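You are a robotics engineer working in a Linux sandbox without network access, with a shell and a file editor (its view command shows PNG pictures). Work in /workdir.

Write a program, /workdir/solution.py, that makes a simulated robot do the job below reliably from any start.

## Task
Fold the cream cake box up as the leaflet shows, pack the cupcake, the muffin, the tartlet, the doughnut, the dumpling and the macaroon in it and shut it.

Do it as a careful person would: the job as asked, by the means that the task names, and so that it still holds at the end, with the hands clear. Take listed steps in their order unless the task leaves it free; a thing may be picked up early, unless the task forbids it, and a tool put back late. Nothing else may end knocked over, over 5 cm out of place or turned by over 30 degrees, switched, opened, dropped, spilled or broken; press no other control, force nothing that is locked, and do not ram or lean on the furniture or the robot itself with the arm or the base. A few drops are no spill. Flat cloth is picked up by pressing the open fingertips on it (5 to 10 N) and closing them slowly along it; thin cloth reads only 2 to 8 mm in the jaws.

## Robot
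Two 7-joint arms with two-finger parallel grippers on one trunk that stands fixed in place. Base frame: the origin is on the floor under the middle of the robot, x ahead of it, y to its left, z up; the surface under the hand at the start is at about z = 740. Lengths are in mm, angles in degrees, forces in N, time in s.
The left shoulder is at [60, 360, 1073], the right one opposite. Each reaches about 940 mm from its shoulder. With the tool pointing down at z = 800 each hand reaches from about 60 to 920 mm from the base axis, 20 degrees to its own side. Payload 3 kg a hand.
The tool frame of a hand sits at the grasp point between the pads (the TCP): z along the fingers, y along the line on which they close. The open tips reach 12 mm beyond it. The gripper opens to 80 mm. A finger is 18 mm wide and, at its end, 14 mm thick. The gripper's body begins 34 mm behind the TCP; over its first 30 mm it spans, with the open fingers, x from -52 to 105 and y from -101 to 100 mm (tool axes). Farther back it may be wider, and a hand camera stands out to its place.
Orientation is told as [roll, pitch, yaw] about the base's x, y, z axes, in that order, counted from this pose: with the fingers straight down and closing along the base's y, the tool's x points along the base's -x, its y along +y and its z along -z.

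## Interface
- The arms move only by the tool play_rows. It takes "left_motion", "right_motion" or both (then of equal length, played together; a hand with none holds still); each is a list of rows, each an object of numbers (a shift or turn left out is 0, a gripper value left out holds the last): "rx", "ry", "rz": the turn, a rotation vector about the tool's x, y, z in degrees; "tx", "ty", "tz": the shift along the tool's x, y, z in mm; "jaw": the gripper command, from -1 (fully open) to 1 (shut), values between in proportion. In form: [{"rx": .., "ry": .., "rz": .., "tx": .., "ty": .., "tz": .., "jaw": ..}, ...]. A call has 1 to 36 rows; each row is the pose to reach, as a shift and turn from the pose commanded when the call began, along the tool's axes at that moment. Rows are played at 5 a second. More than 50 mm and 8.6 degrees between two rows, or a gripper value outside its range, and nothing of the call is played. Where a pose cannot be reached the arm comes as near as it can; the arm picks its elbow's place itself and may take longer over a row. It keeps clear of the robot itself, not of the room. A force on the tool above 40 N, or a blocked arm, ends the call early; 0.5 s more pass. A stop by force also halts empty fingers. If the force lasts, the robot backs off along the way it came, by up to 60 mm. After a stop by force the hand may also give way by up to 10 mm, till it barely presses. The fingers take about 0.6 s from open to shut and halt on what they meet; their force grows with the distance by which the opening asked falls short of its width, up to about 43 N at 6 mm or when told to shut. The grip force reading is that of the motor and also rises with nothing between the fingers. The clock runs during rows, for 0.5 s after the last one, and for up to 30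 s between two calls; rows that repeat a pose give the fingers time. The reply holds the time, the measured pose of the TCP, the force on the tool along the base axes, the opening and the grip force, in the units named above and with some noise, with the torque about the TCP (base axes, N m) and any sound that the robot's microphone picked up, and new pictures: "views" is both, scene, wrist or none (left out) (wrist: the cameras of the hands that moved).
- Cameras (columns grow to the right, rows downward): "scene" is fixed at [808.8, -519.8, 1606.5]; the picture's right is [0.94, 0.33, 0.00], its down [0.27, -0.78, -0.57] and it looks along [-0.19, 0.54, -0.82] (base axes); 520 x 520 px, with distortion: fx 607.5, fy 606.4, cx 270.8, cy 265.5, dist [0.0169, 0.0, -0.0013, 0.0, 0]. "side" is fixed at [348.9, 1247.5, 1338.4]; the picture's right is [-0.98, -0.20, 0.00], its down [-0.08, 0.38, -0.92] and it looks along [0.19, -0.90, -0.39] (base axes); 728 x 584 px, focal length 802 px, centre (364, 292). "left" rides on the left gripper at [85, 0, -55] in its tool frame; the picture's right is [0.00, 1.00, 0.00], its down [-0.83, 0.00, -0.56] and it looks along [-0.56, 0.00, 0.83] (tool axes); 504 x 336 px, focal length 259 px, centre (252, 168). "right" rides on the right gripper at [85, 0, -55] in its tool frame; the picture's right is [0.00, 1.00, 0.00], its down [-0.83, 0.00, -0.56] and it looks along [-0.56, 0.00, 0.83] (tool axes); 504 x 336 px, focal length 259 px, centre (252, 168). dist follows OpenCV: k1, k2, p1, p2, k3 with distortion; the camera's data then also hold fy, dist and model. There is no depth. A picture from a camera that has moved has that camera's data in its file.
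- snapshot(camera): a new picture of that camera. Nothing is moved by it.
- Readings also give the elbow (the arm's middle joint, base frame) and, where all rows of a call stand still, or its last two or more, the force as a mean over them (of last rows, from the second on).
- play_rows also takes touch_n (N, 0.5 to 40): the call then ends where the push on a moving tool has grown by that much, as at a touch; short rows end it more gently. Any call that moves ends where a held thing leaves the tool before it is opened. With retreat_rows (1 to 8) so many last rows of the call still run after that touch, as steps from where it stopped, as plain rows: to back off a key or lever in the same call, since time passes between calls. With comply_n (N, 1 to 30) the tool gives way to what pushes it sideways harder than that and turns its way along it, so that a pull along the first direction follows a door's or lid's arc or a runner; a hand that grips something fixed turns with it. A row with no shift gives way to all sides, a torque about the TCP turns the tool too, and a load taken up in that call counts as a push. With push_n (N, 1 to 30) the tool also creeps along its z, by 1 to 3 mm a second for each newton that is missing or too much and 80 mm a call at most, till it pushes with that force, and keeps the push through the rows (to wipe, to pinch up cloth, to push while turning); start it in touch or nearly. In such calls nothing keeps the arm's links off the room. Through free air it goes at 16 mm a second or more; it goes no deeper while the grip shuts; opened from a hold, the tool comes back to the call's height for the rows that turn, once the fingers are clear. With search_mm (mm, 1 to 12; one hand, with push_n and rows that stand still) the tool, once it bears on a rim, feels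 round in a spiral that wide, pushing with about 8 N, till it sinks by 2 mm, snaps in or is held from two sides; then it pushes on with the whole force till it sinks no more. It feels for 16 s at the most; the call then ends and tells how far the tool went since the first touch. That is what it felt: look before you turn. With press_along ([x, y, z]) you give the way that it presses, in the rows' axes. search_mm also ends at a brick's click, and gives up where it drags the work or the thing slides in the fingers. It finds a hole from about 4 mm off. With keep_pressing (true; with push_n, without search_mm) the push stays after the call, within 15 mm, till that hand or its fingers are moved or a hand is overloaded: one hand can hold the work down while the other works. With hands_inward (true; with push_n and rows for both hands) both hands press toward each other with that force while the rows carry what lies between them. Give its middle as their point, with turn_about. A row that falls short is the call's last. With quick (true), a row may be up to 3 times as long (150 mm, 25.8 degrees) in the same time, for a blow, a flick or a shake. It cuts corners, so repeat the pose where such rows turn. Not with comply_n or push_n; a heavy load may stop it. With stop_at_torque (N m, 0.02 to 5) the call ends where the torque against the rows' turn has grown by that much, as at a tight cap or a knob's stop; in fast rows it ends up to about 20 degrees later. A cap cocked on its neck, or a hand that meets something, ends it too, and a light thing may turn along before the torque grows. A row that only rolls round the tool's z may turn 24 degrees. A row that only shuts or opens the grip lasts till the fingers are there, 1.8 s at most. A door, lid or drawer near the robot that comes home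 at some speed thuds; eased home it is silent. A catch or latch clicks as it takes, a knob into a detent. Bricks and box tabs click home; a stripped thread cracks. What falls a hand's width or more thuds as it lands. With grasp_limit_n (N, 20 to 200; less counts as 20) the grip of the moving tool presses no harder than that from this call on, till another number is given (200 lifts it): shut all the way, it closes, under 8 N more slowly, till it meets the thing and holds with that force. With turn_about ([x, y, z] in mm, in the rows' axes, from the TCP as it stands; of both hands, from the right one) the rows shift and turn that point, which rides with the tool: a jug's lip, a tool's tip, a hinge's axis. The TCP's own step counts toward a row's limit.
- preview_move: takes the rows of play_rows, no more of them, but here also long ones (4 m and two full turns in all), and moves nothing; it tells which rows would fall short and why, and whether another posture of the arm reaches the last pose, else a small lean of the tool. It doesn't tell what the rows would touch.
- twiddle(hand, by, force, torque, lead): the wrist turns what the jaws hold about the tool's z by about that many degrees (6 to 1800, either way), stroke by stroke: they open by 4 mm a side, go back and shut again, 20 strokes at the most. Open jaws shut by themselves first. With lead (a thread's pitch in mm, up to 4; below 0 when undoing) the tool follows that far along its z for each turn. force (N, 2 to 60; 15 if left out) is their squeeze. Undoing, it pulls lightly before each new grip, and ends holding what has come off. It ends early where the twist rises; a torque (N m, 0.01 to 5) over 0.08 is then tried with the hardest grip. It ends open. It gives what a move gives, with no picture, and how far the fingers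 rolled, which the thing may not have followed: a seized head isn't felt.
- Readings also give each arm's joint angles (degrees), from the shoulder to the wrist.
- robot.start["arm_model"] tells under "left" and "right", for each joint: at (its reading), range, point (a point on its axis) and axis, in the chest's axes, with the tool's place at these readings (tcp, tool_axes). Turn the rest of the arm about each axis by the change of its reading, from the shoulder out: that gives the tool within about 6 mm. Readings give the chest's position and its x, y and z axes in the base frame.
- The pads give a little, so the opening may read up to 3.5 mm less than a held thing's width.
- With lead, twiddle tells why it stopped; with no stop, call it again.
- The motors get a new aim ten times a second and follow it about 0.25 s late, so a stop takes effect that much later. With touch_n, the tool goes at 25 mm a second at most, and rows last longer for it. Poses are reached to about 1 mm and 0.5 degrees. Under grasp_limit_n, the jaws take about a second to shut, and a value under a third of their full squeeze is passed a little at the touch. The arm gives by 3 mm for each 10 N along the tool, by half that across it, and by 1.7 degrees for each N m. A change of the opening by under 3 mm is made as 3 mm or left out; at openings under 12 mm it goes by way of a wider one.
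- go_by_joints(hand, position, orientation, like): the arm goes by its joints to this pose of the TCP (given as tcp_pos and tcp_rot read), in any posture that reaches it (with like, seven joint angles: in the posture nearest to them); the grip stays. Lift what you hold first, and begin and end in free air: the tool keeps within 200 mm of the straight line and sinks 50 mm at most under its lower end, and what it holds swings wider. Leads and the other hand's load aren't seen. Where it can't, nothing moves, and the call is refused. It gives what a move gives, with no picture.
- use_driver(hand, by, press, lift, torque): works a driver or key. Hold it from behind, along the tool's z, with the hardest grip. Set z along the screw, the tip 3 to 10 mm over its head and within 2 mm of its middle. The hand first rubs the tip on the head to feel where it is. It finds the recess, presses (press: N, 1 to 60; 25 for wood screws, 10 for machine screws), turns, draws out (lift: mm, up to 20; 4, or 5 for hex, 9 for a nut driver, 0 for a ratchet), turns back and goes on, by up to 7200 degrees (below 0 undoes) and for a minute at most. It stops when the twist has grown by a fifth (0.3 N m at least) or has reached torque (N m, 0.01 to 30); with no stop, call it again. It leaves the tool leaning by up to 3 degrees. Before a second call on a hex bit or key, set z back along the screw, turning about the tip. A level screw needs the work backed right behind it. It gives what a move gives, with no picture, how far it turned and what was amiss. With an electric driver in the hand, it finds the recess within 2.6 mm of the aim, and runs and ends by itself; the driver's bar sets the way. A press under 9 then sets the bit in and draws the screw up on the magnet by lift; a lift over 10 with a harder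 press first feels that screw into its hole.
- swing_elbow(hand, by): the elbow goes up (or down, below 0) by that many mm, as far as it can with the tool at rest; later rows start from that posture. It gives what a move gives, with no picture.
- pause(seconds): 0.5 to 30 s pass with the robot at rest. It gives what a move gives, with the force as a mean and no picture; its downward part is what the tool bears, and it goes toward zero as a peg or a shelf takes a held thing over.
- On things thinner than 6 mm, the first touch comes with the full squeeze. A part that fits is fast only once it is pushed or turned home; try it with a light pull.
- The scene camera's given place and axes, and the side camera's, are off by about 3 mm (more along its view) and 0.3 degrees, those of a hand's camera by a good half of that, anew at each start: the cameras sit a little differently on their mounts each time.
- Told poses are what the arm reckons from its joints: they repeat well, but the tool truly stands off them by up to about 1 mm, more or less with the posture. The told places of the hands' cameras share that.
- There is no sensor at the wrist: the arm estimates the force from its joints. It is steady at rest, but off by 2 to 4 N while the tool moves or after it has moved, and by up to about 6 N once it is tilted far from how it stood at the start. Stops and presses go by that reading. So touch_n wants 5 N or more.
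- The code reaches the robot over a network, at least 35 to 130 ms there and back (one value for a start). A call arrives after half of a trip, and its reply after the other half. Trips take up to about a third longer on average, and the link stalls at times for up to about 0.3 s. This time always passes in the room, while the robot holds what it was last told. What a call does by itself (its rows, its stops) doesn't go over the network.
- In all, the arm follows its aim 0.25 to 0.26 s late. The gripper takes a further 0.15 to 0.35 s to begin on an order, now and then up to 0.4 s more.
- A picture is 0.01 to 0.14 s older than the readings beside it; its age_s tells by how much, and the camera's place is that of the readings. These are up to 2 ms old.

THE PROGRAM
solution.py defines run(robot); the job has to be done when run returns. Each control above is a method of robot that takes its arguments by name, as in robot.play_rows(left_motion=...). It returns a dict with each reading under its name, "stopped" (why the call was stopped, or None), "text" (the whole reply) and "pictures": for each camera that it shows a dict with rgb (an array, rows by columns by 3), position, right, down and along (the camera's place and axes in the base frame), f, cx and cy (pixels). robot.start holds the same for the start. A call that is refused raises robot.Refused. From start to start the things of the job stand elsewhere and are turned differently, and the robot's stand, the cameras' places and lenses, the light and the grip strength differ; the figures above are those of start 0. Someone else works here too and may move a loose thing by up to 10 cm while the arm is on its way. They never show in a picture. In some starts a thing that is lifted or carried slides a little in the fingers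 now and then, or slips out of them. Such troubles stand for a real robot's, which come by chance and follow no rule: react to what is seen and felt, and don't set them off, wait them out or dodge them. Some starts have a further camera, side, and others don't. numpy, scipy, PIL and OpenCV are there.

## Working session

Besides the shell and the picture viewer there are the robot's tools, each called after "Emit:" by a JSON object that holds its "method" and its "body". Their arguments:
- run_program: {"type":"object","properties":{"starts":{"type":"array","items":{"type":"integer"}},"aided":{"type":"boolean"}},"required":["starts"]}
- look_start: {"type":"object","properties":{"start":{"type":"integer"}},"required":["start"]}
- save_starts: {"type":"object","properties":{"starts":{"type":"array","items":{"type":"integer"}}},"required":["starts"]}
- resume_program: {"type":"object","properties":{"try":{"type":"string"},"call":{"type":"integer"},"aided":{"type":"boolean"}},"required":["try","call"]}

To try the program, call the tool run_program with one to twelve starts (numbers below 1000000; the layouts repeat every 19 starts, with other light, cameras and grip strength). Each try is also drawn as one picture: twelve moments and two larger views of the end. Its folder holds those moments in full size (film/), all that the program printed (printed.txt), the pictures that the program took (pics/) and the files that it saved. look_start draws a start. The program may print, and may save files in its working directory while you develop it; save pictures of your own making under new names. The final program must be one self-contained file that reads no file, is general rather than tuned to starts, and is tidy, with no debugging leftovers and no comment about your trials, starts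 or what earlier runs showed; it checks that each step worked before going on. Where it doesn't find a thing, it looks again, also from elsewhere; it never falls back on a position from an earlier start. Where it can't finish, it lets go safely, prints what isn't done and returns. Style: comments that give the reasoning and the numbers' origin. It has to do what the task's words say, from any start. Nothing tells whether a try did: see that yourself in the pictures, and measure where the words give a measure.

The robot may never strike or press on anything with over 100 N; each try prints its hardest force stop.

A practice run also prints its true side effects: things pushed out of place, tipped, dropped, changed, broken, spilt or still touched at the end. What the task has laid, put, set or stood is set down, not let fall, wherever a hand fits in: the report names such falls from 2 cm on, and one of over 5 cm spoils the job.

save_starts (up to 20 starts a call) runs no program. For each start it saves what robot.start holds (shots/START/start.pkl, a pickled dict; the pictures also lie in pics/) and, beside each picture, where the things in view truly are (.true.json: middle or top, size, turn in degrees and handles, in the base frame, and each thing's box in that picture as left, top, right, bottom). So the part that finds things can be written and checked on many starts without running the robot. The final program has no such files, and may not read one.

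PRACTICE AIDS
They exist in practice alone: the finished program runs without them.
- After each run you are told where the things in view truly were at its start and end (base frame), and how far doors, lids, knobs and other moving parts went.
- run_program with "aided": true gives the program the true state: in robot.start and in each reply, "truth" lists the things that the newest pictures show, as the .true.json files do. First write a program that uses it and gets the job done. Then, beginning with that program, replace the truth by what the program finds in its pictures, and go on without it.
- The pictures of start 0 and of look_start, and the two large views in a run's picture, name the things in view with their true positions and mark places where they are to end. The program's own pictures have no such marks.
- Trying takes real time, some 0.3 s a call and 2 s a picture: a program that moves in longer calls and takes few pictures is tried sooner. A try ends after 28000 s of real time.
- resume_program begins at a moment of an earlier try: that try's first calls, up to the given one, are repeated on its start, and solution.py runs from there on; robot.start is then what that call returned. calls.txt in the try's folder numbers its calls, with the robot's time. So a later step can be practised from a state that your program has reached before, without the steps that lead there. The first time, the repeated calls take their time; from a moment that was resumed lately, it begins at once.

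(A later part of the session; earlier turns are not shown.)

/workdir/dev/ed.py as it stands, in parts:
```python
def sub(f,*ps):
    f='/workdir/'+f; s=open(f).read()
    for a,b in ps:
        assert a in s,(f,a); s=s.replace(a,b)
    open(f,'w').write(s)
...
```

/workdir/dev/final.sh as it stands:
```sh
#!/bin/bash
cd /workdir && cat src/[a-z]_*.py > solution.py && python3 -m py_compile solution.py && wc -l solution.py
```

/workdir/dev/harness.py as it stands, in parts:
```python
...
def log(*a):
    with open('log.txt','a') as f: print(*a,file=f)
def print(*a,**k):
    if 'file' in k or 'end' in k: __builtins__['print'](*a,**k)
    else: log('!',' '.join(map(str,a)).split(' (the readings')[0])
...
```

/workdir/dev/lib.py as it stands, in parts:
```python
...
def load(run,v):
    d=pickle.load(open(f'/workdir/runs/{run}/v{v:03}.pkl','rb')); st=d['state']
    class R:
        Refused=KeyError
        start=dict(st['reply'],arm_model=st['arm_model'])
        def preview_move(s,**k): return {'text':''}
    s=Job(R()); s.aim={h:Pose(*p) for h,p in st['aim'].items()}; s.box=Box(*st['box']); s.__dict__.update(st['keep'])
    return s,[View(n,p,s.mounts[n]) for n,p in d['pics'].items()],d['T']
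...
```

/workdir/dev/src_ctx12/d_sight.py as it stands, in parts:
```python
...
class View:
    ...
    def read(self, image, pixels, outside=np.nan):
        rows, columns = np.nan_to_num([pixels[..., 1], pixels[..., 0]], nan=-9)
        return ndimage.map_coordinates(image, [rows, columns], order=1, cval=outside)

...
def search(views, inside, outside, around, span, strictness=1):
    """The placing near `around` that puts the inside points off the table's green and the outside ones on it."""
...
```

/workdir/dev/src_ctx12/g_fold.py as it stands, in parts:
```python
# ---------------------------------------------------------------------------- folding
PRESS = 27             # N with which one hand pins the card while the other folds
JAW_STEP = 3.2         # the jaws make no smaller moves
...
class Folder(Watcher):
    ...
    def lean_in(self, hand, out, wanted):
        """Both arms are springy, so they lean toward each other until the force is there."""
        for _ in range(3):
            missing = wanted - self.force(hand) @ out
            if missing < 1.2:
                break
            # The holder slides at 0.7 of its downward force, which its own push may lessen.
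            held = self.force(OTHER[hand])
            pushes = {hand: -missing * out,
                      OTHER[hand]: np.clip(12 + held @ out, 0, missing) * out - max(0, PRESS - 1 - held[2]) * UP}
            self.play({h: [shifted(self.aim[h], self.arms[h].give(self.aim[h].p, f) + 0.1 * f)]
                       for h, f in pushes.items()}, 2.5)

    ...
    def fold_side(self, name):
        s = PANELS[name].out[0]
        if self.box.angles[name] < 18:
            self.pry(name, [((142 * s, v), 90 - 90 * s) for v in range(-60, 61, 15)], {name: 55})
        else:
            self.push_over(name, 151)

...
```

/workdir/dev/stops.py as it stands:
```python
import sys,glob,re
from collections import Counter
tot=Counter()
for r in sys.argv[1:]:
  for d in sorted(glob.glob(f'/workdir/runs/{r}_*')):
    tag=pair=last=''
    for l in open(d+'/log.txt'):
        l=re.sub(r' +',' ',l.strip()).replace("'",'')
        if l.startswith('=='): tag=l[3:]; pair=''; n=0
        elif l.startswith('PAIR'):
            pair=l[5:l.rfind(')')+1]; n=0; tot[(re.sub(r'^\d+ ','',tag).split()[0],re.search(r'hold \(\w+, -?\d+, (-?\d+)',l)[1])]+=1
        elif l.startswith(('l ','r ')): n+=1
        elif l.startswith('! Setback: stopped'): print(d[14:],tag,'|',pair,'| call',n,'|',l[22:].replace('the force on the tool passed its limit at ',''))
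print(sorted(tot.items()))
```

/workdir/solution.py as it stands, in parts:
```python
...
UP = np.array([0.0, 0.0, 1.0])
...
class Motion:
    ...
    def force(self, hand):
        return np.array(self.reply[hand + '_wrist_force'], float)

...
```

View /workdir/dev/a.png

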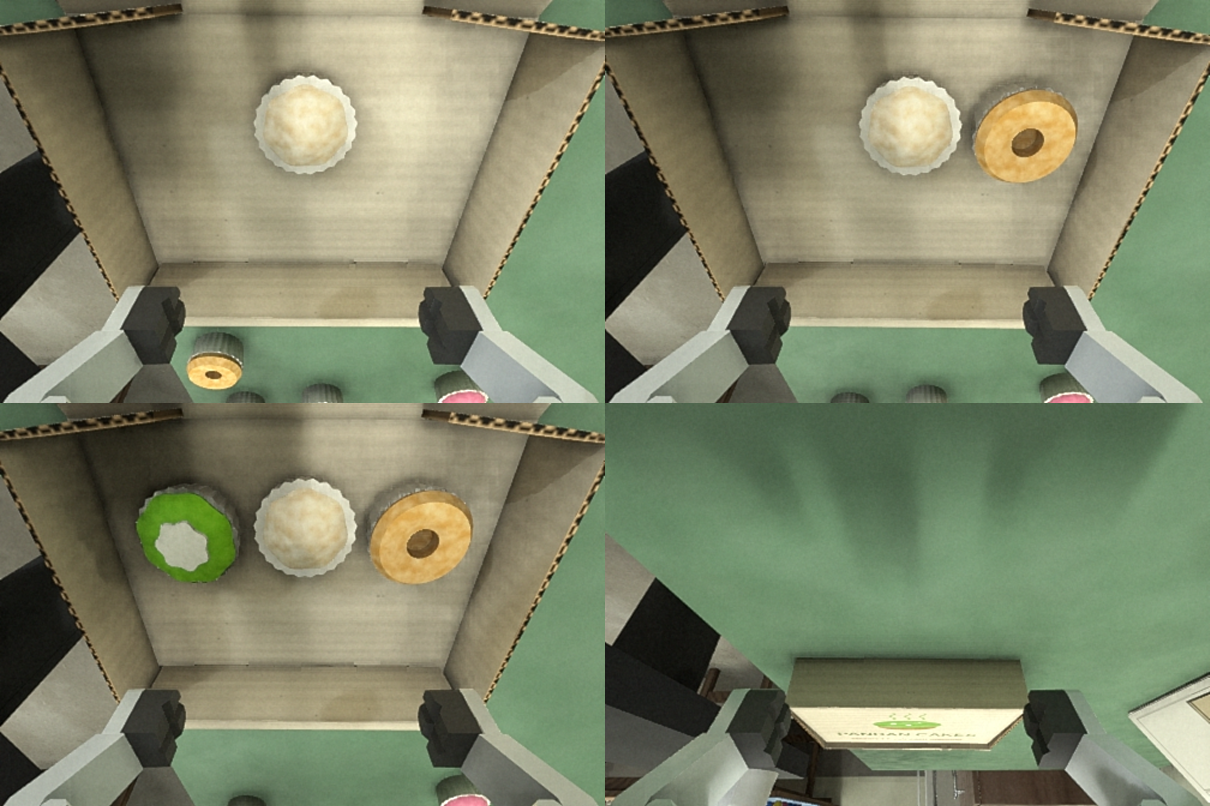

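```bash
cd /workdir && python3 dev/stops.py 103 105 112 124 138 | cut -c1-230; grep -h "hardest" -r runs/134_*/printed.txt | head -3; grep -h "Setback" runs/134_*/printed.txt runs/125_*/printed.txt | sed 's/row [0-9]*//; s/(the readings.*//' | sort | uniq -c | sort -rn
```

```text
103_start0 14 fold_front | (right, 180, 0) [ -1. -200. 74.] hold (left, -90, -17) (0, 105) | call 3 | row 8 (right hand): the force on the tool changed by as much as was asked; the commanded pose now lies on the rows line, as far 
103_start1 6 fold_side LS | (left, 0, 0) [-157. 19. 74.] hold (right, 180, -17) (80, 0) | call 1 | row 26 (right hand): 40 N
103_start2 17 fold_front | (right, 180, 0) [ 2. -156. 94.] hold (left, 90, 35) (-70, 105) | call 2 | row 7 (right hand): 43 N
103_start3 17 fold_front | (right, 180, 0) [ -1. -197. 74.] hold (left, -60, 0) (-70, 105) | call 2 | row 10 (right hand): the force on the tool changed by as much as was asked; the commanded pose now lies on the rows line, as far
105_start6 4 fold_side RS | (right, 90, 0) [110. -30. 74.] hold (left, -120, 35) (-120, -30) | call 7 | row 2 (left hand): 105 N
112_start12 16 fold_front | (right, 0, 0) [ -0. -198. 74.] hold (left, -120, -17) (0, 105) | call 10 | row 3 (left hand): 97 N
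112_start14 14 fold_front | (right, 180, 0) [ -0. -199. 74.] hold (left, -90, -17) (0, 105) | call 15 | row 3 (left hand): 47 N
112_start16 12 fold_front | (right, 180, 0) [ -0. -135. 74.] hold (left, -60, -17) (0, 60) | call 6 | row 9 (left hand): 40 N
112_start9 2 slide |  | call 1 | row 10 (left hand): 40 N
112_start9 14 fold_front | (right, 180, 0) [ -0. -135. 74.] hold (left, -60, 0) (-45, 60) | call 4 | row 9 (left hand): 45 N
112_start9 17 fold_front | (right, 180, 0) [ -0. -135. 74.] hold (left, -60, 0) (-45, 60) | call 6 | row 10 (left hand): 40 N
124_start11 7 fold_ear RFE |  | call 1 | row 28 (left hand): 40 N
124_start11 12 fold_front | (right, 180, 0) [ 20. -135. 74.] hold (left, -60, -17) (0, 60) | call 4 | row 9 (left hand): 40 N
124_start12 1 slide |  | call 1 | row 27 (left hand): 40 N
124_start17 12 fold_front | (right, 0, 0) [ -0. -135. 74.] hold (left, -210, 20) (0, 60) | call 4 | row 10 (left hand): 40 N
124_start18 1 slide |  | call 1 | row 26 (left hand): 40 N
124_start18 17 fold_front | (right, 180, 0) [ -0. -135. 74.] hold (left, -210, 20) (0, 60) | call 4 | row 10 (left hand): 43 N
124_start2 1 slide |  | call 1 | row 35 (left hand): 40 N
138_start231 12 fold_front | (right, 180, 0) [ -20. -135. 74.] hold (left, -90, -17) (-45, 60) | call 6 | row 8 (left hand): 40 N
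138_start233 11 fold_front | (right, 180, 0) [ 0. -135. 74.] hold (left, -60, -17) (0, 60) | call 6 | row 10 (left hand): 40 N
138_start234 6 fold_side RS | (right, 180, 0) [151. -52. 74.] hold (left, -30, 0) (-80, -30) | call 1 | row 34 (left hand): 99 N
138_start234 13 fold_front | (right, 180, 0) [ -20. -135. 74.] hold (left, 120, 20) (0, 60) | call 4 | row 9 (left hand): 40 N
138_start234 14 fold_front | (right, 180, 0) [ -20. -135. 74.] hold (left, 120, 20) (0, 60) | call 6 | row 9 (left hand): 40 N
138_start234 15 fold_front | (right, 180, 0) [ -20. -135. 74.] hold (left, 120, 20) (0, 60) | call 6 | row 9 (left hand): 40 N
138_start235 2 slide |  | call 1 | row 35 (left hand): 40 N
138_start235 3 slide |  | call 1 | row 28 (left hand): 40 N
138_start237 12 fold_front | (right, 180, 0) [ 0. -135. 74.] hold (left, -60, 0) (-45, 60) | call 4 | row 10 (left hand): 40 N
138_start242 5 fold_side LS | (left, -90, 0) [-108. 60. 74.] hold (right, 120, -17) (80, 0) | call 7 | row 5 (right hand): 40 N
138_start243 28 shut_lid |  | call 8 | row 2 (left hand): 40 N
138_start245 8 fold_ear RFE |  | call 2 | row 8 (left hand): 40 N
[(('fold_ear', '-17'), 36), (('fold_ear', '0'), 116), (('fold_front', '-17'), 96), (('fold_front', '0'), 14), (('fold_front', '20'), 17), (('fold_front', '35'), 6), (('fold_on_lid', '-17'), 43), (('fold_on_lid', '0'), 104), (('fol
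     15 Setback: the pastry has been moved
      9 Setback: the box has been moved
      9 Setback: a pose was out of reach
      7 Setback: the card is not pinned
      6 Setback: stopped in  (left hand): the force on the tool passed its limit at 40 N 
      4 Setback: the hands found no room at the left back ear
      3 Setback: the hands found no room at the right front ear
      3 Setback: stopped in  (left hand): the force on the tool passed its limit at 43 N 
      2 Setback: the hands found no room at the left side
      2 Setback: the hands found no room at the front wall
      1 Setback: the place in the box is taken
      1 Setback: the pastry is not in the fingers
      1 Setback: stopped in  (right hand): the force on the tool passed its limit at 40 N 
      1 Setback: stopped in  (left hand): the force on the tool passed its limit at 54 N 
      1 Setback: stopped in  (left hand): the force on the tool passed its limit at 45 N 
      1 Setback: stopped in  (left hand): the force on the tool passed its limit at 44 N 
      1 Setback: a pastry has been moved
```

```bash
cd /workdir && python3 - <<'E'
import glob,re
# all push_over strokes: start angle, pair, holder force
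for d in sorted(glob.glob('runs/138_*')+glob.glob('runs/124_*')):
    ang={'LS':0,'RS':0}; L=open(d+'/log.txt').read().split('== ')
    for b in L:
        m=re.match(r'(\d+) fold_side (\w+)',b)
        if not m: continue
        n=m[2]; p=re.search(r'PAIR (.*\)) [\d.]+ s cpu',b); last=re.search(r'\n\d+ fold_side.*?: (.*) real',b)[1]
        if ang[n]>=18 and p: print(d[5:],n,ang[n],re.sub(' +',' ',p[1]).replace("'",''),'->',last[:50])
        for k,v in re.findall(r'(\wS)=(\d+)',last): ang[k]=int(v)
E
```

```text
124_start1 LS 18 (left, -90, 0) [-107. 60. 74.] hold (right, 150, -17) (80, 0) -> LS=32
124_start1 RS 33 (right, 0, 15) [151. -52. 74.] hold (left, 0, -17) (-80, -60) -> RS=89 RFE=-24 RBE=-23
124_start1 LS 32 (left, 0, 0) [-151. 52. 74.] hold (right, 180, -17) (80, 30) -> LS=89 LFE=-25 LBE=-24
124_start11 RS 32 (left, -180, 0) [151. 18. 74.] hold (right, 240, 35) (-80, 0) -> RS=86 RFE=-14 RBE=-14
124_start11 LS 18 (right, 90, -12) [-160. 52. 74.] hold (left, 90, 35) (70, 105) -> LS=85 LFE=-8 LBE=-8
124_start12 RS 27 (right, 0, 0) [153. -52. 74.] hold (left, -60, 0) (-80, 30) -> RS=86 RFE=-12 RBE=-11
124_start12 LS 33 (left, 0, -12) [-151. -18. 74.] hold (right, 180, -17) (45, -30) -> LS=90 LFE=-28 LBE=-27
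124_start17 RS 34 (right, 180, 0) [150. -52. 74.] hold (left, -30, 0) (-80, -30) -> RS=88 RFE=-18 RBE=-17
124_start17 LS 22 (left, 0, -12) [-155. -52. 74.] hold (right, 180, 0) (80, -60) -> LS=91 LFE=-31 LBE=-29
124_start18 RS 31 (right, 180, 0) [151. -52. 74.] hold (left, -60, -17) (-80, -30) -> RS=86 RFE=-12 RBE=-12
124_start18 LS 31 (left, 0, 0) [-151. -18. 74.] hold (right, 180, -17) (80, -30) -> LS=90 LFE=-32 LBE=-29
124_start2 RS 34 (right, 180, 0) [150. -18. 74.] hold (left, -60, -17) (-80, 0) -> RS=86 RFE=-11 RBE=-11
124_start2 LS 31 (left, 0, 0) [-151. 18. 74.] hold (right, 180, -17) (80, -30) -> LS=90 LFE=-30 LBE=-28
124_start3 RS 20 (left, 0, 0) [155. 52. 74.] hold (right, 240, 35) (-80, -30) -> RS=86 RFE=-11 RBE=-12
124_start3 LS 30 (left, 0, 0) [-152. -52. 74.] hold (right, 120, -17) (70, -105) -> LS=89 LFE=-20 LBE=-19
124_start4 RS 31 (right, 180, 15) [150. -52. 74.] hold (left, -30, -17) (-80, -30) -> RS=89 RFE=-23 RBE=-23
124_start4 LS 22 (left, 0, 0) [-154. -52. 74.] hold (right, 120, -17) (70, -105) -> LS=89 LFE=-19 LBE=-19
138_start229 RS 30 (right, 0, 0) [152. -18. 74.] hold (left, 90, 35) (-80, 30) -> RS=87 RFE=-17 RBE=-17
138_start229 LS 19 (left, 0, -12) [-156. -52. 74.] hold (right, 180, -17) (80, -60) -> LS=90 LFE=-26 LBE=-24
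138_start231 RS 33 (left, -180, 0) [151. 52. 74.] hold (right, 240, 35) (-80, 0) -> RS=86 RFE=-12 RBE=-12
138_start231 LS 34 (left, 0, 0) [-150. -52. 74.] hold (right, 120, -17) (70, -105) -> LS=89 LFE=-18 LBE=-18
138_start233 RS 21 (right, 0, 15) [155. -52. 74.] hold (left, 0, -17) (-80, -60) -> RS=87 RFE=-16 RBE=-16
138_start233 LS 33 (left, 0, -12) [-151. -52. 74.] hold (right, 180, -17) (80, -60) -> LS=90 LFE=-29 LBE=-29
138_start234 RS 31 (right, 180, 0) [151. -52. 74.] hold (left, -30, 0) (-80, -30) -> RS=43 moved [-26.   5.  -4.]
138_start234 RS 43 (right, 180, 0) [147. -52. 74.] hold (left, -30, 0) (-80, -60) -> RS=87 RFE=-17 RBE=-16
138_start234 LS 33 (left, 0, 15) [-149. -18. 74.] hold (right, 180, -17) (80, -60) -> LS=90 LFE=-29 LBE=-28
138_start235 RS 19 (right, 180, 15) [153. -52. 74.] hold (left, -30, -17) (-80, -30) -> RS=86 RFE=-13 RBE=-12
138_start235 LS 30 (left, 0, 15) [-150. -52. 74.] hold (right, 150, -17) (70, -105) -> LS=91 LFE=-27 LBE=-26
138_start237 RS 18 (left, -180, 0) [155. 52. 74.] hold (right, 240, 35) (-80, 60) -> RS=87 RFE=-16 RBE=-16
138_start237 LS 20 (right, 0, -12) [-155. -18. 74.] hold (left, 0, 20) (80, 0) -> LS=89 LFE=-22 LBE=-21
138_start239 RS 31 (left, -180, 0) [151. 18. 74.] hold (right, 240, 35) (-80, 0) -> RS=88 RFE=-21 RBE=-21
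138_start239 LS 21 (right, 90, -12) [-160. 52. 74.] hold (left, 90, 35) (70, 105) -> LS=85 LFE=-8 LBE=-8
138_start242 RS 29 (right, 180, 15) [151. -52. 74.] hold (left, -30, -17) (-80, -30) -> RS=88 RFE=-17 RBE=-17
138_start242 LS 36 (left, 0, 0) [-150. -52. 74.] hold (right, 120, -17) (70, -105) -> LS=90 LFE=-23 LBE=-23
138_start243 RS 19 (right, 180, 0) [155. -52. 74.] hold (left, 0, -17) (-80, -60) -> RS=87 RFE=-18 RBE=-18
138_start243 LS 18 (left, 0, 0) [-155. 18. 74.] hold (right, 180, -17) (80, 0) -> LS=89 LFE=-26 LBE=-26
138_start244 RS 32 (left, -180, 0) [151. -52. 74.] hold (right, 240, 35) (-70, -105) -> RS=87 RFE=-12 RBE=-12
138_start244 LS 18 (left, 0, 0) [-155. -52. 74.] hold (right, 120, -17) (70, -105) -> LS=89 LFE=-20 LBE=-20
138_start245 RS 33 (right, 180, 0) [151. -52. 74.] hold (left, -30, 0) (-80, -30) -> RS=91 RFE=-31 RBE=-29
138_start245 LS 18 (left, 0, -12) [-156. -52. 74.] hold (right, 180, 0) (80, -60) -> LS=90 LFE=-28 LBE=-27
138_start246 RS 33 (right, 180, 0) [151. -52. 74.] hold (left, -30, 0) (-80, -30) -> RS=87 RFE=-17 RBE=-17
138_start246 LS 30 (left, 0, 0) [-152. -52. 74.] hold (right, 180, -17) (80, -60) -> LS=91 LFE=-33 LBE=-30
```

```bash
cd /workdir && for r in 105_start6 112_start12; do grep -B8 -A1 "TXT.*\(105\|97\) N" runs/$r/log.txt | cut -c1-170; echo; done; python3 - <<'E'
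import glob,re,numpy as np
from collections import defaultdict
D=defaultdict(list)
for d in sorted(glob.glob('runs/138_*')):
    for b in open(d+'/log.txt').read().split('== '):
        m=re.match(r'(\d+) (\w+) ?(\w*)',b)
        p=re.search(r"hold \('(\w)",b)
        if not m or not p: continue
        o=[np.linalg.norm([float(x) for x in f.split()]) for h,f in re.findall(r'\n  (\w) .*oF \[(.*?)\]',b[p.end():]) if h!=p[1]]
        if o: D[m[2]+('_push' if m[2]=='fold_side' and len(o)<5 else '')].append(max(o))
for k,v in D.items(): print(k,len(v),np.percentile(v,[0,25,50,75,100]).round(1))
E
```

```text
 confirm v9 [0. 0.] 0.0 
  PAIR ('right', 90, 0) [110. -30.  74.] hold ('left', -120, 35) (-120, -30) 2.3 s cpu
  r 119.8 [110.6 -30.5  13.8] e [ 1.  -0.5  1.1] F [ 0.5 -0.3  2.9] w 76.0 0.1 | oF [ 4.4  4.  26.2]
  r 121.4 [103.5 -30.4  13.7] e [ 1.9 -0.4  0.7] F [ 5.1 -0.3  3.5] w 76.4 1.5 | oF [ 4.3  4.2 26.2]
  r 122.8 [102.2 -30.3  13.4] e [ 7.9 -1.6  1.4] F [15.8 -0.9  2.5] w 77.7 7.2 | oF [-8.1  3.3 22.6]
  l 122.8 [-120.1  -30.    17.8] e [-2.8 -0.7  5.2] F [-8.1  3.3 22.6] w 0.0 30.0 | oF [15.8 -0.9  2.5]
  r 123.7 [101.9 -30.5  13.3] e [ 8.7 -2.   1.4] F [18.2  1.6  1.4] w 78.1 8.5 | oF [-10.7   3.4  29.2]
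  l 123.7 [-120.1  -30.    17.7] e [-2.9 -0.8  6.8] F [-10.7   3.4  29.2] w 0.0 29.6 | oF [18.2  1.6  1.4]
  TXT ['stopped in row 2 (left hand): the force on the tool passed its limit at 105 N (the readings are from after the stop); the commanded pose is now the measured one']
  RECKON left [-1.7 -1.9  7.2] 0.4

  r 728.7 [  0.3 -66.1  62.2] e [0.3 0.6 3.2] F [ 3.4 -0.2  5.2] w 28.1 0.0 | oF [-0.3 -4.6 28.3]
  r 729.8 [  0.4 -65.2  59.9] e [0.4 1.1 3.9] F [2.9 0.4 5.8] w 28.1 0.1 | oF [-0.3 -4.4 27.8]
  r 730.8 [  0.3 -64.9  57. ] e [0.3 1.4 4. ] F [1.3 0.2 7.5] w 28.1 0.1 | oF [-0.4 -4.1 27.9]
  r 731.8 [  0.5 -65.1  53.7] e [0.5 1.2 3.7] F [3.2 0.  6.5] w 28.1 0.1 | oF [-0.5 -4.2 28.1]
  r 732.8 [  0.4 -64.9  51.3] e [0.4 0.7 4.3] F [2.8 0.2 9.1] w 28.1 0.1 | oF [ 0.  -4.4 27.6]
  r 733.8 [  0.7 -63.8  49.9] e [0.7 1.  5.9] F [-0.5 -3.8 11.8] w 28.3 1.2 | oF [ 0.2 -4.1 27.3]
  r 734.8 [  0.8 -63.4  47.8] e [0.8 0.9 6.8] F [ 1.2 -4.3 12.4] w 28.3 0.2 | oF [-0.  -3.9 27.5]
  r 736.0 [  1.1 -62.8  43. ] e [1.1 1.5 6.5] F [ 2.5 -1.8 10.6] w 28.3 1.3 | oF [-0.  -3.9 27.5]
  TXT ['stopped in row 3 (left hand): the force on the tool passed its limit at 97 N (the readings are from after the stop); the commanded pose is now the measured one']
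  RECKON left [ 3.9  1.1 10.8] 0.6

fold_side 40 [27.  28.7 29.3 29.9 35.5]
fold_side_push 25 [ 5.1 23.  24.4 26.8 29.6]
fold_ear 48 [18.5 24.6 25.9 27.3 30.1]
fold_front 42 [24.7 27.6 30.1 31.8 34.4]
fold_on_lid 78 [19.3 24.6 27.4 29.1 31.4]
raise_lid 24 [19.3 22.5 23.3 24.8 26.2]
```

```bash
cd /workdir && L=$(grep -n "^== 13 " runs/138_start234/log.txt | cut -d: -f1); M=$(grep -n "^== 18 " runs/138_start234/log.txt | cut -d: -f1); sed -n "$L,${M}p" runs/138_start234/log.txt | sed 's/  */ /g' | grep -v "RECKON\|confirm" | cut -c1-260 | awk 'NR<16 || NR>42'; sed -n '/def hoist_front/,/def fold_on_lid/p' src/g_fold.py | head -70
```

```text
== 13 fold_front 
 (rehearsal failed) [('l', [2, 56, 17], 120, 20), ('r', [-17, -115, 66], 180, 0)] 10 rows right hand : row 9 (row 9: the other arm; short by 7.0 mm and 0.0 degrees; another posture of the arm reaches the last pose)
 (rehearsal failed) [('l', [2, 56, 17], 120, 20), ('r', [-17, -115, 66], 0, 0)] 11 rows right hand : row 10 (row 10: the other arm; short by 5.0 mm and 0.0 degrees; another posture of the arm reaches the last pose)
 l 549.5 [ 2.2 56.5 28.8] e [ 0.1 0.1 -0.3] F [ 0.1 -2.1 1.9] w 0.0 18.1 | oF [-0.4 -0.4 -0.6]
 l 555.9 [ 2.4 56.3 17.4] e [2.6 0.2 7.1] F [ 2.7 -3.4 23.3] w 0.0 18.1 | oF [ 0.4 -0.3 0.3]
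 l 556.7 [ 2.3 56.4 17.4] e [2.9 0.4 8.2] F [ 1.8 -3.9 26.6] w 0.0 18.2 | oF [ 0.4 -0.3 0.3]
 PAIR ('right', 180, 0) [ -20. -135. 74.] hold ('left', 120, 20) (0, 60) 2.9 s cpu
 r 560.1 [ -18.1 -136.2 14.5] e [ 1.9 -0.9 1.5] F [-1.9 -1.7 2.1] w 76.0 0.6 | oF [ 2.1 -3.7 25.8]
 r 561.6 [ -17.7 -129.2 14.7] e [ 2.3 -1.9 1. ] F [-0.1 -4.4 -0.6] w 76.3 1.5 | oF [ 2.1 -3.4 25.9]
 r 563.5 [ -17.8 -127.4 14.2] e [ 3.3 -5.8 -1.6] F [ 0.3 -17.3 -1.1] w 79.2 7.8 | oF [ 3.4 12.7 23.2]
 l 563.5 [ 2.1 55.4 17.5] e [2.1 7.9 8.7] F [ 3.4 12.7 23.2] w 0.0 18.3 | oF [ 0.3 -17.3 -1.1]
 TXT ['stopped in row 9 (left hand): the force on the tool passed its limit at 40 N (the readings are from after the stop); the commanded pose is now the measured one']
! Setback: stopped in row 9 (left hand): the force on the tool passed its limit at 40 N
 l 566.9 [ 2.2 54.2 25.4] e [ 0.3 -0.7 -0.4] F [ 1.2 -1.5 1.1] w 0.0 0.1 | oF [ 0.1 -0.7 -1.3]
13 fold_front t579 v28: WT=-4 real 755
 (rehearsal failed) [('l', [2, 56, 17], -60, -17), ('r', [19, -129, 71], 0, 0)] 9 rows right hand : row 8 (row 8: the other arm; short by 8.0 mm and 0.0 degrees; another posture of the arm reaches the last pose)
 l 634.3 [ 1.6 56.3 28.4] e [-0.4 -0.2 -0.7] F [-0.2 -2.3 1.9] w 0.0 18.5 | oF [-0.5 -1. 0.6]
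 l 640.6 [ 2. 56.2 17.5] e [2.2 0.1 7.2] F [ 0.5 -2.6 22.9] w 0.0 17.7 | oF [-0.3 -1.8 -0.1]
 l 641.4 [ 2. 56.2 17.5] e [2.6 0.2 8.4] F [ 1.4 -0.9 25.4] w 0.0 18.1 | oF [-0.3 -1.8 -0.1]
 PAIR ('right', 180, 0) [ -20. -135. 74.] hold ('left', 120, 20) (0, 60) 3.2 s cpu
 r 645.0 [ -21.1 -135.1 14.5] e [-1.1 0. 2.2] F [-0.8 -0.3 3.8] w 76.0 0.2 | oF [ 1.5 -1.3 25.1]
 r 646.5 [ -20.6 -128.6 14.4] e [-0.6 -1.4 0.7] F [-1.9 -9.3 3.3] w 77.4 2.8 | oF [ 1.6 -0.9 25.1]
 r 647.7 [ -20.6 -127.7 14.3] e [ 0.1 -4. -0.7] F [ 0.1 -15.3 1.2] w 78.6 5.9 | oF [ 2.5 8. 26. ]
 l 647.7 [ 1.8 56. 17.5] e [2.2 5.4 9.2] F [ 2.5 8. 26. ] w 0.0 18.2 | oF [ 0.1 -15.3 1.2]
 r 648.5 [ -20.6 -127.3 14.2] e [ 0.3 -4.7 -1.2] F [ 0. -17.1 1.6] w 79.1 7.0 | oF [ 0.9 12.8 26. ]
 l 648.5 [ 1.8 56. 17.4] e [2.1 6.8 9.1] F [ 0.9 12.8 26. ] w 0.0 18.3 | oF [ 0. -17.1 1.6]
 TXT ['stopped in row 9 (left hand): the force on the tool passed its limit at 40 N (the readings are from after the stop); the commanded pose is now the measured one']
! Setback: stopped in row 9 (left hand): the force on the tool passed its limit at 40 N
 l 651.8 [ 1.7 55.5 24.6] e [-0.2 -0.1 -1.3] F [-0. -1.6 0.8] w 0.0 0.0 | oF [-0.3 0.3 -0.1]
15 fold_front t664 v32: real 848
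== 16 fold_front 
 (rehearsal failed) [('l', [-45, 55, 17], -90, -17), ('r', [-23, -115, 66], 180, 0)] 8 rows right hand : row 7 (row 7: the other arm; short by 13.0 mm and 0.0 degrees; another posture of the arm reaches the last pose)
 (rehearsal failed) [('l', [2, 56, 17], -60, -17), ('r', [18, -115, 66], 180, 0)] 8 rows right hand : row 7 (row 7: the other arm; short by 13.0 mm and 0.0 degrees; another posture of the arm reaches the last pose)
 (rehearsal failed) [('l', [-45, 55, 17], -90, -17), ('r', [-23, -115, 66], 0, 0)] 9 rows right hand : row 8 (row 8: the other arm; short by 7.0 mm and 0.0 degrees; another posture of the arm reaches the last pose)
 (rehearsal failed) [('l', [2, 56, 17], -60, -17), ('r', [18, -115, 66], 0, 0)] 9 rows right hand : row 8 (row 8: the other arm; short by 8.0 mm and 0.0 degrees; another posture of the arm reaches the last pose)
 (rehearsal failed) [('l', [2, 56, 17], 120, 20), ('r', [-17, -115, 66], 180, 0)] 10 rows right hand : row 9 (row 9: the other arm; short by 7.0 mm and 0.0 degrees; another posture of the arm reaches the last pose)
 (rehearsal failed) [('l', [2, 56, 17], 120, 20), ('r', [-17, -115, 66], 0, 0)] 11 rows right hand : row 10 (row 10: the other arm; short by 4.0 mm and 0.0 degrees; another posture of the arm reaches the last pose)
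 (rehearsal failed) [('l', [-45, 55, 17], -90, -17), ('r', [-21, -129, 71], 180, 0)] 8 rows right hand : row 7 (row 7: the other arm; short by 13.0 mm and 0.0 degrees; another posture of the arm reaches the last pose)
 (rehearsal failed) [('l', [2, 56, 17], -60, -17), ('r', [19, -129, 71], 180, 0)] 8 rows right hand : row 7 (row 7: the other arm; short by 11.0 mm and 0.0 degrees; another posture of the arm reaches the last pose)
 (rehearsal failed) [('l', [-45, 55, 17], -90, -17), ('r', [-21, -129, 71], 0, 0)] 9 rows right hand : row 8 (row 8: the other arm; short by 8.0 mm and 0.0 degrees; another posture of the arm reaches the last pose)
 (rehearsal failed) [('l', [2, 56, 17], -60, -17), ('r', [19, -129, 71], 0, 0)] 9 rows right hand : row 8 (row 8: the other arm; short by 7.0 mm and 0.0 degrees; another posture of the arm reaches the last pose)
 l 676.5 [ 1.5 55.8 28.1] e [-0.5 -0.7 -1. ] F [ 1.2 -1.4 1.9] w 0.0 18.2 | oF [ 0. -0.1 -1.4]
 l 682.8 [ 2.4 55.7 17.5] e [ 2.6 -0.3 7.2] F [ 2.8 -3.5 23.6] w 0.0 17.4 | oF [-0.8 -1.9 0.4]
 l 683.6 [ 2.3 55.8 17.5] e [ 2.9 -0.2 8.2] F [ 1.9 -3.6 27.1] w 0.0 18.6 | oF [-0.8 -1.9 0.5]
 PAIR ('right', 180, 0) [ -20. -135. 74.] hold ('left', 120, 20) (0, 60) 2.6 s cpu
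 r 687.1 [ -20.2 -135.8 14.2] e [-0.2 -0.7 1.4] F [ 0.6 -0.2 3.2] w 76.0 0.1 | oF [ 1.7 -3.8 26.7]
 r 688.7 [ -20.4 -128.7 14. ] e [-0.4 -1.6 0.6] F [-0.6 -4.7 1.5] w 76.6 1.8 | oF [ 1.9 -3.5 26.4]
 r 690.7 [ -20.1 -127.2 13.7] e [ 0.9 -5.6 -1.7] F [ -0.2 -15.9 0.7] w 79.1 7.0 | oF [ 0.5 14. 24.4]
 l 690.7 [ 2.2 55.4 17.5] e [2.2 7.7 8.5] F [ 0.5 14. 24.4] w 0.0 18.5 | oF [ -0.2 -15.9 0.7]
 r 691.4 [ -20.2 -126.9 13.6] e [ 1. -6. -2.1] F [ -0.5 -19.5 1.6] w 79.6 8.1 | oF [ 3.7 14.6 26.4]
 l 691.4 [ 2.1 55.4 17.5] e [2.4 7.7 9.5] F [ 3.7 14.6 26.4] w 0.0 17.9 | oF [ -0.5 -19.5 1.6]
 TXT ['right hand out of reach, approached as far as the arm can: row 11 (row 11: the arm would meet the other arm; short by 5.0 mm and 0.0 degrees)']
! Setback: a pose was out of reach
 l 695.7 [ 1.1 53. 23.8] e [-0.5 -0. -1.5] F [ 1.3 -1.2 -0.6] w 0.0 18.5 | oF [-0.6 -1.4 -1.8]
16 fold_front t708 v34: real 900
== 17 fold_front 
 (rehearsal failed) [('l', [2, 56, 17], -60, -17), ('r', [18, -115, 66], 180, 0)] 8 rows right hand : row 7 (row 7: the other arm; short by 12.0 mm and 0.0 degrees; another posture of the arm reaches the last pose)
 (rehearsal failed) [('l', [2, 56, 17], -60, -17), ('r', [18, -115, 66], 0, 0)] 9 rows right hand : row 8 (row 8: the other arm; short by 8.0 mm and 0.0 degrees; another posture of the arm reaches the last pose)
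 (rehearsal failed) [('l', [2, 56, 17], 120, 20), ('r', [-17, -115, 66], 180, 0)] 10 rows right hand : row 9 (row 9: the other arm; short by 6.0 mm and 0.0 degrees; another posture of the arm reaches the last pose)
 (rehearsal failed) [('l', [2, 56, 17], 120, 20), ('r', [-17, -115, 66], 0, 0)] 11 rows right hand : row 10 (row 10: the other arm; short by 5.0 mm and 0.0 degrees; another posture of the arm reaches the last pose)
 (rehearsal failed) [('l', [2, 56, 17], -60, -17), ('r', [19, -129, 71], 180, 0)] 8 rows right hand : row 7 (row 7: the other arm; short by 11.0 mm and 0.0 degrees; another posture of the arm reaches the last pose)
 (rehearsal failed) [('l', [2, 56, 17], -60, -17), ('r', [19, -129, 71], 0, 0)] 9 rows right hand : row 8 (row 8: the other arm; short by 8.0 mm and 0.0 degrees; another posture of the arm reaches the last pose)
 l 720.1 [ 1.8 55.8 28.2] e [-0.2 -0.7 -0.9] F [-0.7 -2.7 1.9] w 0.0 18.2 | oF [-1.8 -0.5 -1.4]
 l 726.6 [ 2.2 56.5 17.5] e [2.4 0.4 7.2] F [ 1.5 -3.3 23.1] w 0.0 17.8 | oF [-1. -1.5 -0.5]
 l 727.3 [ 2.2 56.5 17.5] e [2.7 0.5 8.3] F [ 3. -1.8 25.4] w 0.0 18.0 | oF [-1. -1.5 -0.5]
 PAIR ('right', 180, 0) [ -20. -135. 74.] hold ('left', 120, 20) (0, 60) 2.7 s cpu
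 r 730.6 [ -20.2 -135.2 14.8] e [-0.2 -0. 1.4] F [-1.3 -1.1 3.9] w 76.1 0.5 | oF [ 2.7 -1.7 25.2]
 r 732.2 [ -18.9 -129. 14.5] e [ 1.1 -1.8 0.5] F [-1. -7.5 3.9] w 77.0 2.3 | oF [ 2.8 -1.7 25.1]
 r 733.8 [ -19.1 -127.5 14. ] e [ 1.7 -4.6 -1.6] F [ 1.2 -16.1 2.6] w 79.0 7.1 | oF [ 4.5 10.7 25.9]
 l 733.8 [ 1.9 56.3 17.5] e [2.2 6.8 9.1] F [ 4.5 10.7 25.9] w 0.0 18.6 | oF [ 1.2 -16.1 2.6]
 r 734.6 [ -19.1 -127.4 14.1] e [ 1.8 -5.1 -1.7] F [ -0. -17.5 1.2] w 79.3 7.1 | oF [ 2.3 12.5 26.4]
 l 734.6 [ 1.9 56.2 17.4] e [2.2 7.5 9.1] F [ 2.3 12.5 26.4] w 0.0 18.1 | oF [ -0. -17.5 1.2]
 TXT ['right hand out of reach, approached as far as the arm can: row 12 (row 12: the arm would meet the other arm; short by 8.0 mm and 0.0 degrees)']
 r 737.5 [ -19.5 -102.4 72.3] e [ 1.4 -11.8 -8.6] F [ 0.1 -8.1 1.8] w 77.4 3.5 | oF [ 2.3 11.9 26.4]
! Setback: a pose was out of reach
 TXT ['stopped in row 5 (left hand): the force on the tool passed its limit at 40 N (the readings are from after the stop); the commanded pose is now the measured one']
 l 738.9 [ 1.5 56.1 18.7] e [-0.3 0.2 -6.7] F [-0.3 -0.6 2.9] w 0.0 18.3 | oF [-1.3 -2.7 -0.6]
! Looking again: stopped in row 5 (left hand): the force on the tool passed its limit at 40 N
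17 fold_front t751 v36: FW=12 WT=-1 moved [-0. 20. 0.] real 951
== 18 fold_front 
    def hoist_front(self):
        """Pulls the front wall up by the inner wall. Where that has risen alone, a push would only lay it over."""
        def pose_at(R, angle, opening):
            corner = self.box.bent({'front wall': angle}).place('front wall', [(0, -119.6)])[0]
            return Pose(corner + 28 * UP + opening / 7 * self.box.heading(-90), R, opening)

        now, strokes = self.box.angles['front wall'], []
        for hand, yaw in product(HANDS, (0, 180)):
            first = pose_at(upright(self.box.yaw + yaw), now, SPAN)
            strokes.append(Option(hand, [hovering(first), first, pose_at(first.R, 66, 30)], 0, first.R))
        hand, _, _, R = self.set_up(strokes, dict(zip(FRONT, (66, 24, 0))), lambda a, b: abs(b.how[0]) / 30)
        self.move(hand, [pose_at(R, now, opening) for opening in np.r_[SPAN, SPAN:1:-10, 1, 1, 1]], 12)
        self.move(hand, [pose_at(R, angle, 1) for angle in np.r_[now:66:3, [66] * 10, 66:44:-4]] + [pose_at(R, 44, 50)] * 4)

    def fold_front(self):
        wall, top, inner = (self.box.angles[name] for name in FRONT)
        if wall < 22 and self.edge_height('inner wall', (0, -167.6)) < 14:
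            self.pry('inner wall', [((u, -167.6), -90) for u in (0, -20, 20)], dict(zip(FRONT, (30, 24, 12))))
        elif wall < 22 and top + inner > wall + 15:
            self.hoist_front()
        else:
            self.roll_front()

    def flex_back(self, hand, spots, peak, end, holds=None):
        """Pinches an upright panel at one of these spots and swings it up about the back crease, then down to `end`."""
        def pose_at(how, angle, opening):
            spot, R = how
            # The panel pivots between the pads, by 42 degrees at the most.
            return Pose(hinge + turn(axis, angle) @ (spot - hinge), turn(axis, angle * max(0, 1 - 42 / peak)) @ R, opening)

        hinge, axis, strokes = self.box.point(0, 76.5), self.box.heading(0 if hand == 'left' else 180), []
        for spot, yaw, lean in product(spots, (90, 270), (3, -2, -12)):
            how = spot, turn(axis, lean) @ upright(self.box.yaw + yaw)
            first = pose_at(how, 0, 24)
            strokes.append(Option(hand, [hovering(first), first, pose_at(how, peak, 0)], abs(lean) / 6, how))
        how = self.set_up(strokes, {'back wall': max(8, end)}, lambda a, b: (90 - b.how[1]) / 50, holds).how
        self.guesses += [{'back wall': angle, 'lid': 0} for angle in range(10, 30, 2)]
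        self.move(hand, [pose_at(how, 0, 24)] * 2 + [pose_at(how, 0, 1)] * 5, 12)
        self.move(hand, [pose_at(how, angle, 1) for angle in np.r_[2:peak:2, [peak] * 8, peak:end:-4, end]])
        self.move(hand, [pose_at(how, end, 24)] * 4)

    def tip_tray(self):
        """Breaks the back crease by tipping the tray up while the back wall is pinned; the lid then hovers.
        Lifted by its far end, the lid might give way at its own crease instead."""
        holds = [Option('left', [pose, hovering(pose)], 0, (u, 90)) for u, pitch in product((-17, 17), (41, 44))
                 for pose in [tip_at(self.box.point(u, 90, CARD), upright(self.box.yaw + 90, pitch), 0)]]
        self.flex_back('right', [self.box.point(u, -44, 43) for u in (-99, 99)], 42, 1, holds)

    def lift_by_wing(self, peak, end):
        """Once the wings stand, they are the handles by which the lid is raised."""
        self.flex_back('left', [self.box.place(side + ' lid wing', [(u, 220)])[0] for side, u in zip(HANDS, (-126, 126))], peak, end)

    def pinch_over(self, name, along, peak):
        """Overbends a wing between the jaws, so that no sideways push can swivel the box."""
        def pose_at(how, angle):
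            box = self.box.bent({name: angle, 'back wall': 0, 'lid': 0})
            return tongs(box, name, along, back, *how, np.interp(angle, (start, start + 15, 110), (0, 7, 4)))

        def ready(how):
            return shifted(pose_at(how, start), 4 * self.box.axes @ PANELS[name].out)._replace(w=80)

        start = self.box.angles[name]
        back = SPAN + 3 - PANELS[name].length * cos_sin(start)[0]
        # A deeper bite needs more force but less roll, of which the wrist has little near the shoulder.
        strokes = [Option(hand, [shifted(ready(how), 60 * UP), ready(how), pose_at(how, 115), pose_at(how, peak)], how[1] / 3, how)
                   for hand in HANDS for how in product((1, -1), (10, 14, 18))]
        hand, _, _, how = self.set_up(strokes, {name: peak, 'back wall': 0}, lambda a, b: abs(b.how[0]) / 40 + abs(b.how[1]) / 60)
        self.move(hand, [ready(how)], 15)
        self.move(hand, [pose_at(how, angle) for angle in np.linspace(start, peak, 34)])
        self.wait(4)
```

```bash
cd /workdir && for r in 229 243; do grep -B9 "TXT.*out of reach" runs/138_start$r/log.txt | grep "PAIR\|TXT" | sed 's/  */ /g' | cut -c1-220; done; L=$(grep -n "^== 12 " runs/138_start237/log.txt | cut -d: -f1); M=$(grep -n "^== 20 " runs/138_start237/log.txt | cut -d: -f1); sed -n "$L,${M}p" runs/138_start237/log.txt | sed 's/  */ /g' | grep "^[0-9]\|PAIR\|rehearsal" | sed 's/another posture.*//; s/(rehearsal failed)/RF/' | cut -c1-170 | awk '/RF/{n++; if(n<3)print; next}{if(n)print n,"RFs"; n=0; print}'; python3 - <<'E'
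import pickle
for m in pickle.load(open('/workdir/runs/138_start237/marks.pkl','rb'))[11:21]: print(m['name'],[round(float(x)) for x in m['box'][:3]],[round(x) for x in m['reply']['left_elbow']],[round(x) for x in m['reply']['right_elbow']])
E
```

```text
 PAIR ('left', -90, 0) [-110. -30. 74.] hold ('right', -30, 35) (80, 0) 5.9 s cpu
 TXT ['left hand out of reach, approached as far as the arm can: row 10 (row 10: the arm would meet the other arm; short by 4.0 mm and 0.0 degrees)']
 TXT ['left hand out of reach, approached as far as the arm can: row 7 (row 7: the arm would meet the other arm; short by 3.0 mm and 2.0 degrees)']
 PAIR ('left', -90, 0) [-110. -30. 74.] hold ('right', -30, 35) (80, 0) 4.5 s cpu
 TXT ['left hand out of reach, approached as far as the arm can: row 13 (row 13: the arm would meet the other arm; short by 3.0 mm and 0.0 degrees)']
 RF [('l', [-45, 55, 17], -90, -17), ('r', [-6, -116, 66], 180, 0)] 9 rows right hand : row 8 (row 8: the other arm; short by 15.0 mm and 0.0 degrees; 
 RF [('l', [-45, 55, 17], -90, -17), ('r', [-6, -116, 66], 0, 0)] 9 rows right hand : row 8 (row 8: the other arm; short by 13.0 mm and 0.0 degrees; 
2 RFs
 PAIR ('right', 180, 0) [ 0. -135. 74.] hold ('left', -60, 0) (-45, 60) 2.7 s cpu
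12 fold_front t544 v26: FW=6 WT=-7 moved [-0. -4. -0.] ANG ERR {'WT': (-7, 3.7), 'FW': (6, 0.1)} real 681
 RF [('l', [-45, 55, 17], -90, -17), ('r', [-6, -115, 66], 180, 0)] 9 rows right hand : row 8 (row 8: the other arm; short by 17.0 mm and 0.0 degrees; 
 RF [('l', [-45, 55, 17], -90, -17), ('r', [-6, -115, 66], 0, 0)] 9 rows right hand : row 8 (row 8: the other arm; short by 11.0 mm and 0.0 degrees; 
21 RFs
13 fold_front t602 v28: moved [ 1. 37. -0.] ANG ERR {'WT': (-7, 3.7), 'FW': (6, 0.1)} real 771
 RF [('l', [-75, 30, 29], 0, -17), ('r', [-20, -135, 74], 180, 0)] 5 rows right hand : row 5 (row 5: the other arm; short by 30.0 mm and 15.0 degrees; 
 RF [('l', [-75, 30, 29], 0, -17), ('r', [-20, -135, 74], 180, 0)] 6 rows right hand : row 6 (row 6: the other arm; short by 41.0 mm and 21.0 degrees; 
33 RFs
14 fold_front t697 v30: moved [ 25. -46. -5.] ANG ERR {'WT': (-7, 3.7)} real 906
 RF [('l', [-45, 55, 17], -90, -17), ('r', [-6, -115, 66], 180, 0)] 9 rows right hand : row 8 (row 8: the other arm; short by 15.0 mm and 0.0 degrees; 
 RF [('l', [-45, 55, 17], -90, -17), ('r', [-6, -115, 66], 0, 0)] 9 rows right hand : row 8 (row 8: the other arm; short by 11.0 mm and 0.0 degrees; 
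19 RFs
15 fold_front t753 v32: moved [10. 18. 5.] ANG ERR {'WT': (-7, 3.7), 'FW': (6, 0.1)} real 987
 RF [('l', [-45, 55, 17], -90, -17), ('r', [-6, -115, 66], 180, 0)] 9 rows right hand : row 8 (row 8: the other arm; short by 15.0 mm and 0.0 degrees; 
 RF [('l', [-45, 55, 17], -90, -17), ('r', [-6, -115, 66], 0, 0)] 9 rows right hand : row 8 (row 8: the other arm; short by 11.0 mm and 0.0 degrees; 
43 RFs
16 fold_front t867 v34: moved [ 2. -37. -1.] ANG ERR {'WT': (-7, 3.7), 'FW': (6, 0.1)} real 1174
 RF [('l', [-75, 30, 29], 0, -17), ('r', [-20, -135, 74], 180, 0)] 5 rows right hand : row 5 (row 5: the other arm; short by 57.0 mm and 28.0 degrees; 
1 RFs
 PAIR ('right', 180, 0) [ -20. -135. 74.] hold ('left', 0, -17) (-80, 30) 2.8 s cpu
17 fold_front t916 v36: FW=21 WT=-4 ANG ERR {'WT': (-4, 9.3), 'FW': (21, 14.6)} real 1226
18 fold_front t949 v38: moved [-30. 17. -1.] ANG ERR {'WT': (-4, 9.3), 'FW': (21, 14.6)} real 1260
 PAIR ('right', 180, 0) [ -0. -198. 74.] hold ('left', -90, -17) (0, 105) 2.3 s cpu
19 fold_front t1011 v40: FW=90 WT=85 IW=95 LS=89 LFE=90 RS=89 RFE=90 real 1340
fold_ear RBE [529, 316, -1] [138, 390, 1389] [260, -255, 1309]
fold_front  [529, 312, -1] [137, 390, 1389] [257, -253, 1310]
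fold_front  [530, 349, -1] [148, 394, 1386] [272, -236, 1288]
fold_front  [554, 302, -6] [154, 380, 1385] [269, -271, 1308]
fold_front  [566, 319, -2] [182, 374, 1376] [288, -250, 1279]
fold_front  [567, 282, -2] [162, 373, 1383] [276, -278, 1304]
fold_front  [566, 281, -2] [176, 339, 1378] [276, -274, 1303]
fold_front  [537, 299, -3] [120, 420, 1389] [267, -275, 1311]
fold_front  [537, 298, -3] [124, 433, 1385] [270, -274, 1308]
slide  [539, 224, -3] [101, 532, 1348] [238, -311, 1343]
```

```bash
cd /workdir && grep -n "PRESS" src/*.py | cut -c1-170; cat > dev/e.py <<'E'
exec(open('/workdir/dev/ed.py').read())
sub('src/g_fold.py',("PRESS = 27 ","PRESS = 26 "),
("""            # The holder slides at 0.7 of its downward force, which its own push may lessen.
""","""            # The holder slides at 0.7 of its downward force. It eases that a little, so that its whole load stays the same.
"""),
("- max(0, PRESS - 1 - held[2]) * UP}","- (PRESS - 2.5 - held[2]) * UP}"))
E
python3 dev/e.py; dev/final.sh; python3 -c "
import ast;ast.parse(open('/workdir/solution.py').read())"; wc solution.py
```

```text
src/g_fold.py:3:PRESS = 27             # N with which one hand pins the card while the other folds
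src/g_fold.py:200:        sink = self.arms[hand].give(pose.p, -PRESS / 2 * UP)
src/g_fold.py:203:        if self.force(hand)[2] < PRESS / 4:
src/g_fold.py:205:        self.move(hand, [shifted(pose, sink * min(2, PRESS / self.force(hand)[2]))], 2)
src/g_fold.py:261:                      OTHER[hand]: np.clip(12 + held @ out, 0, missing) * out - max(0, PRESS - 1 - held[2]) * UP}
1848 solution.py
  1848  13306 101239 solution.py
```

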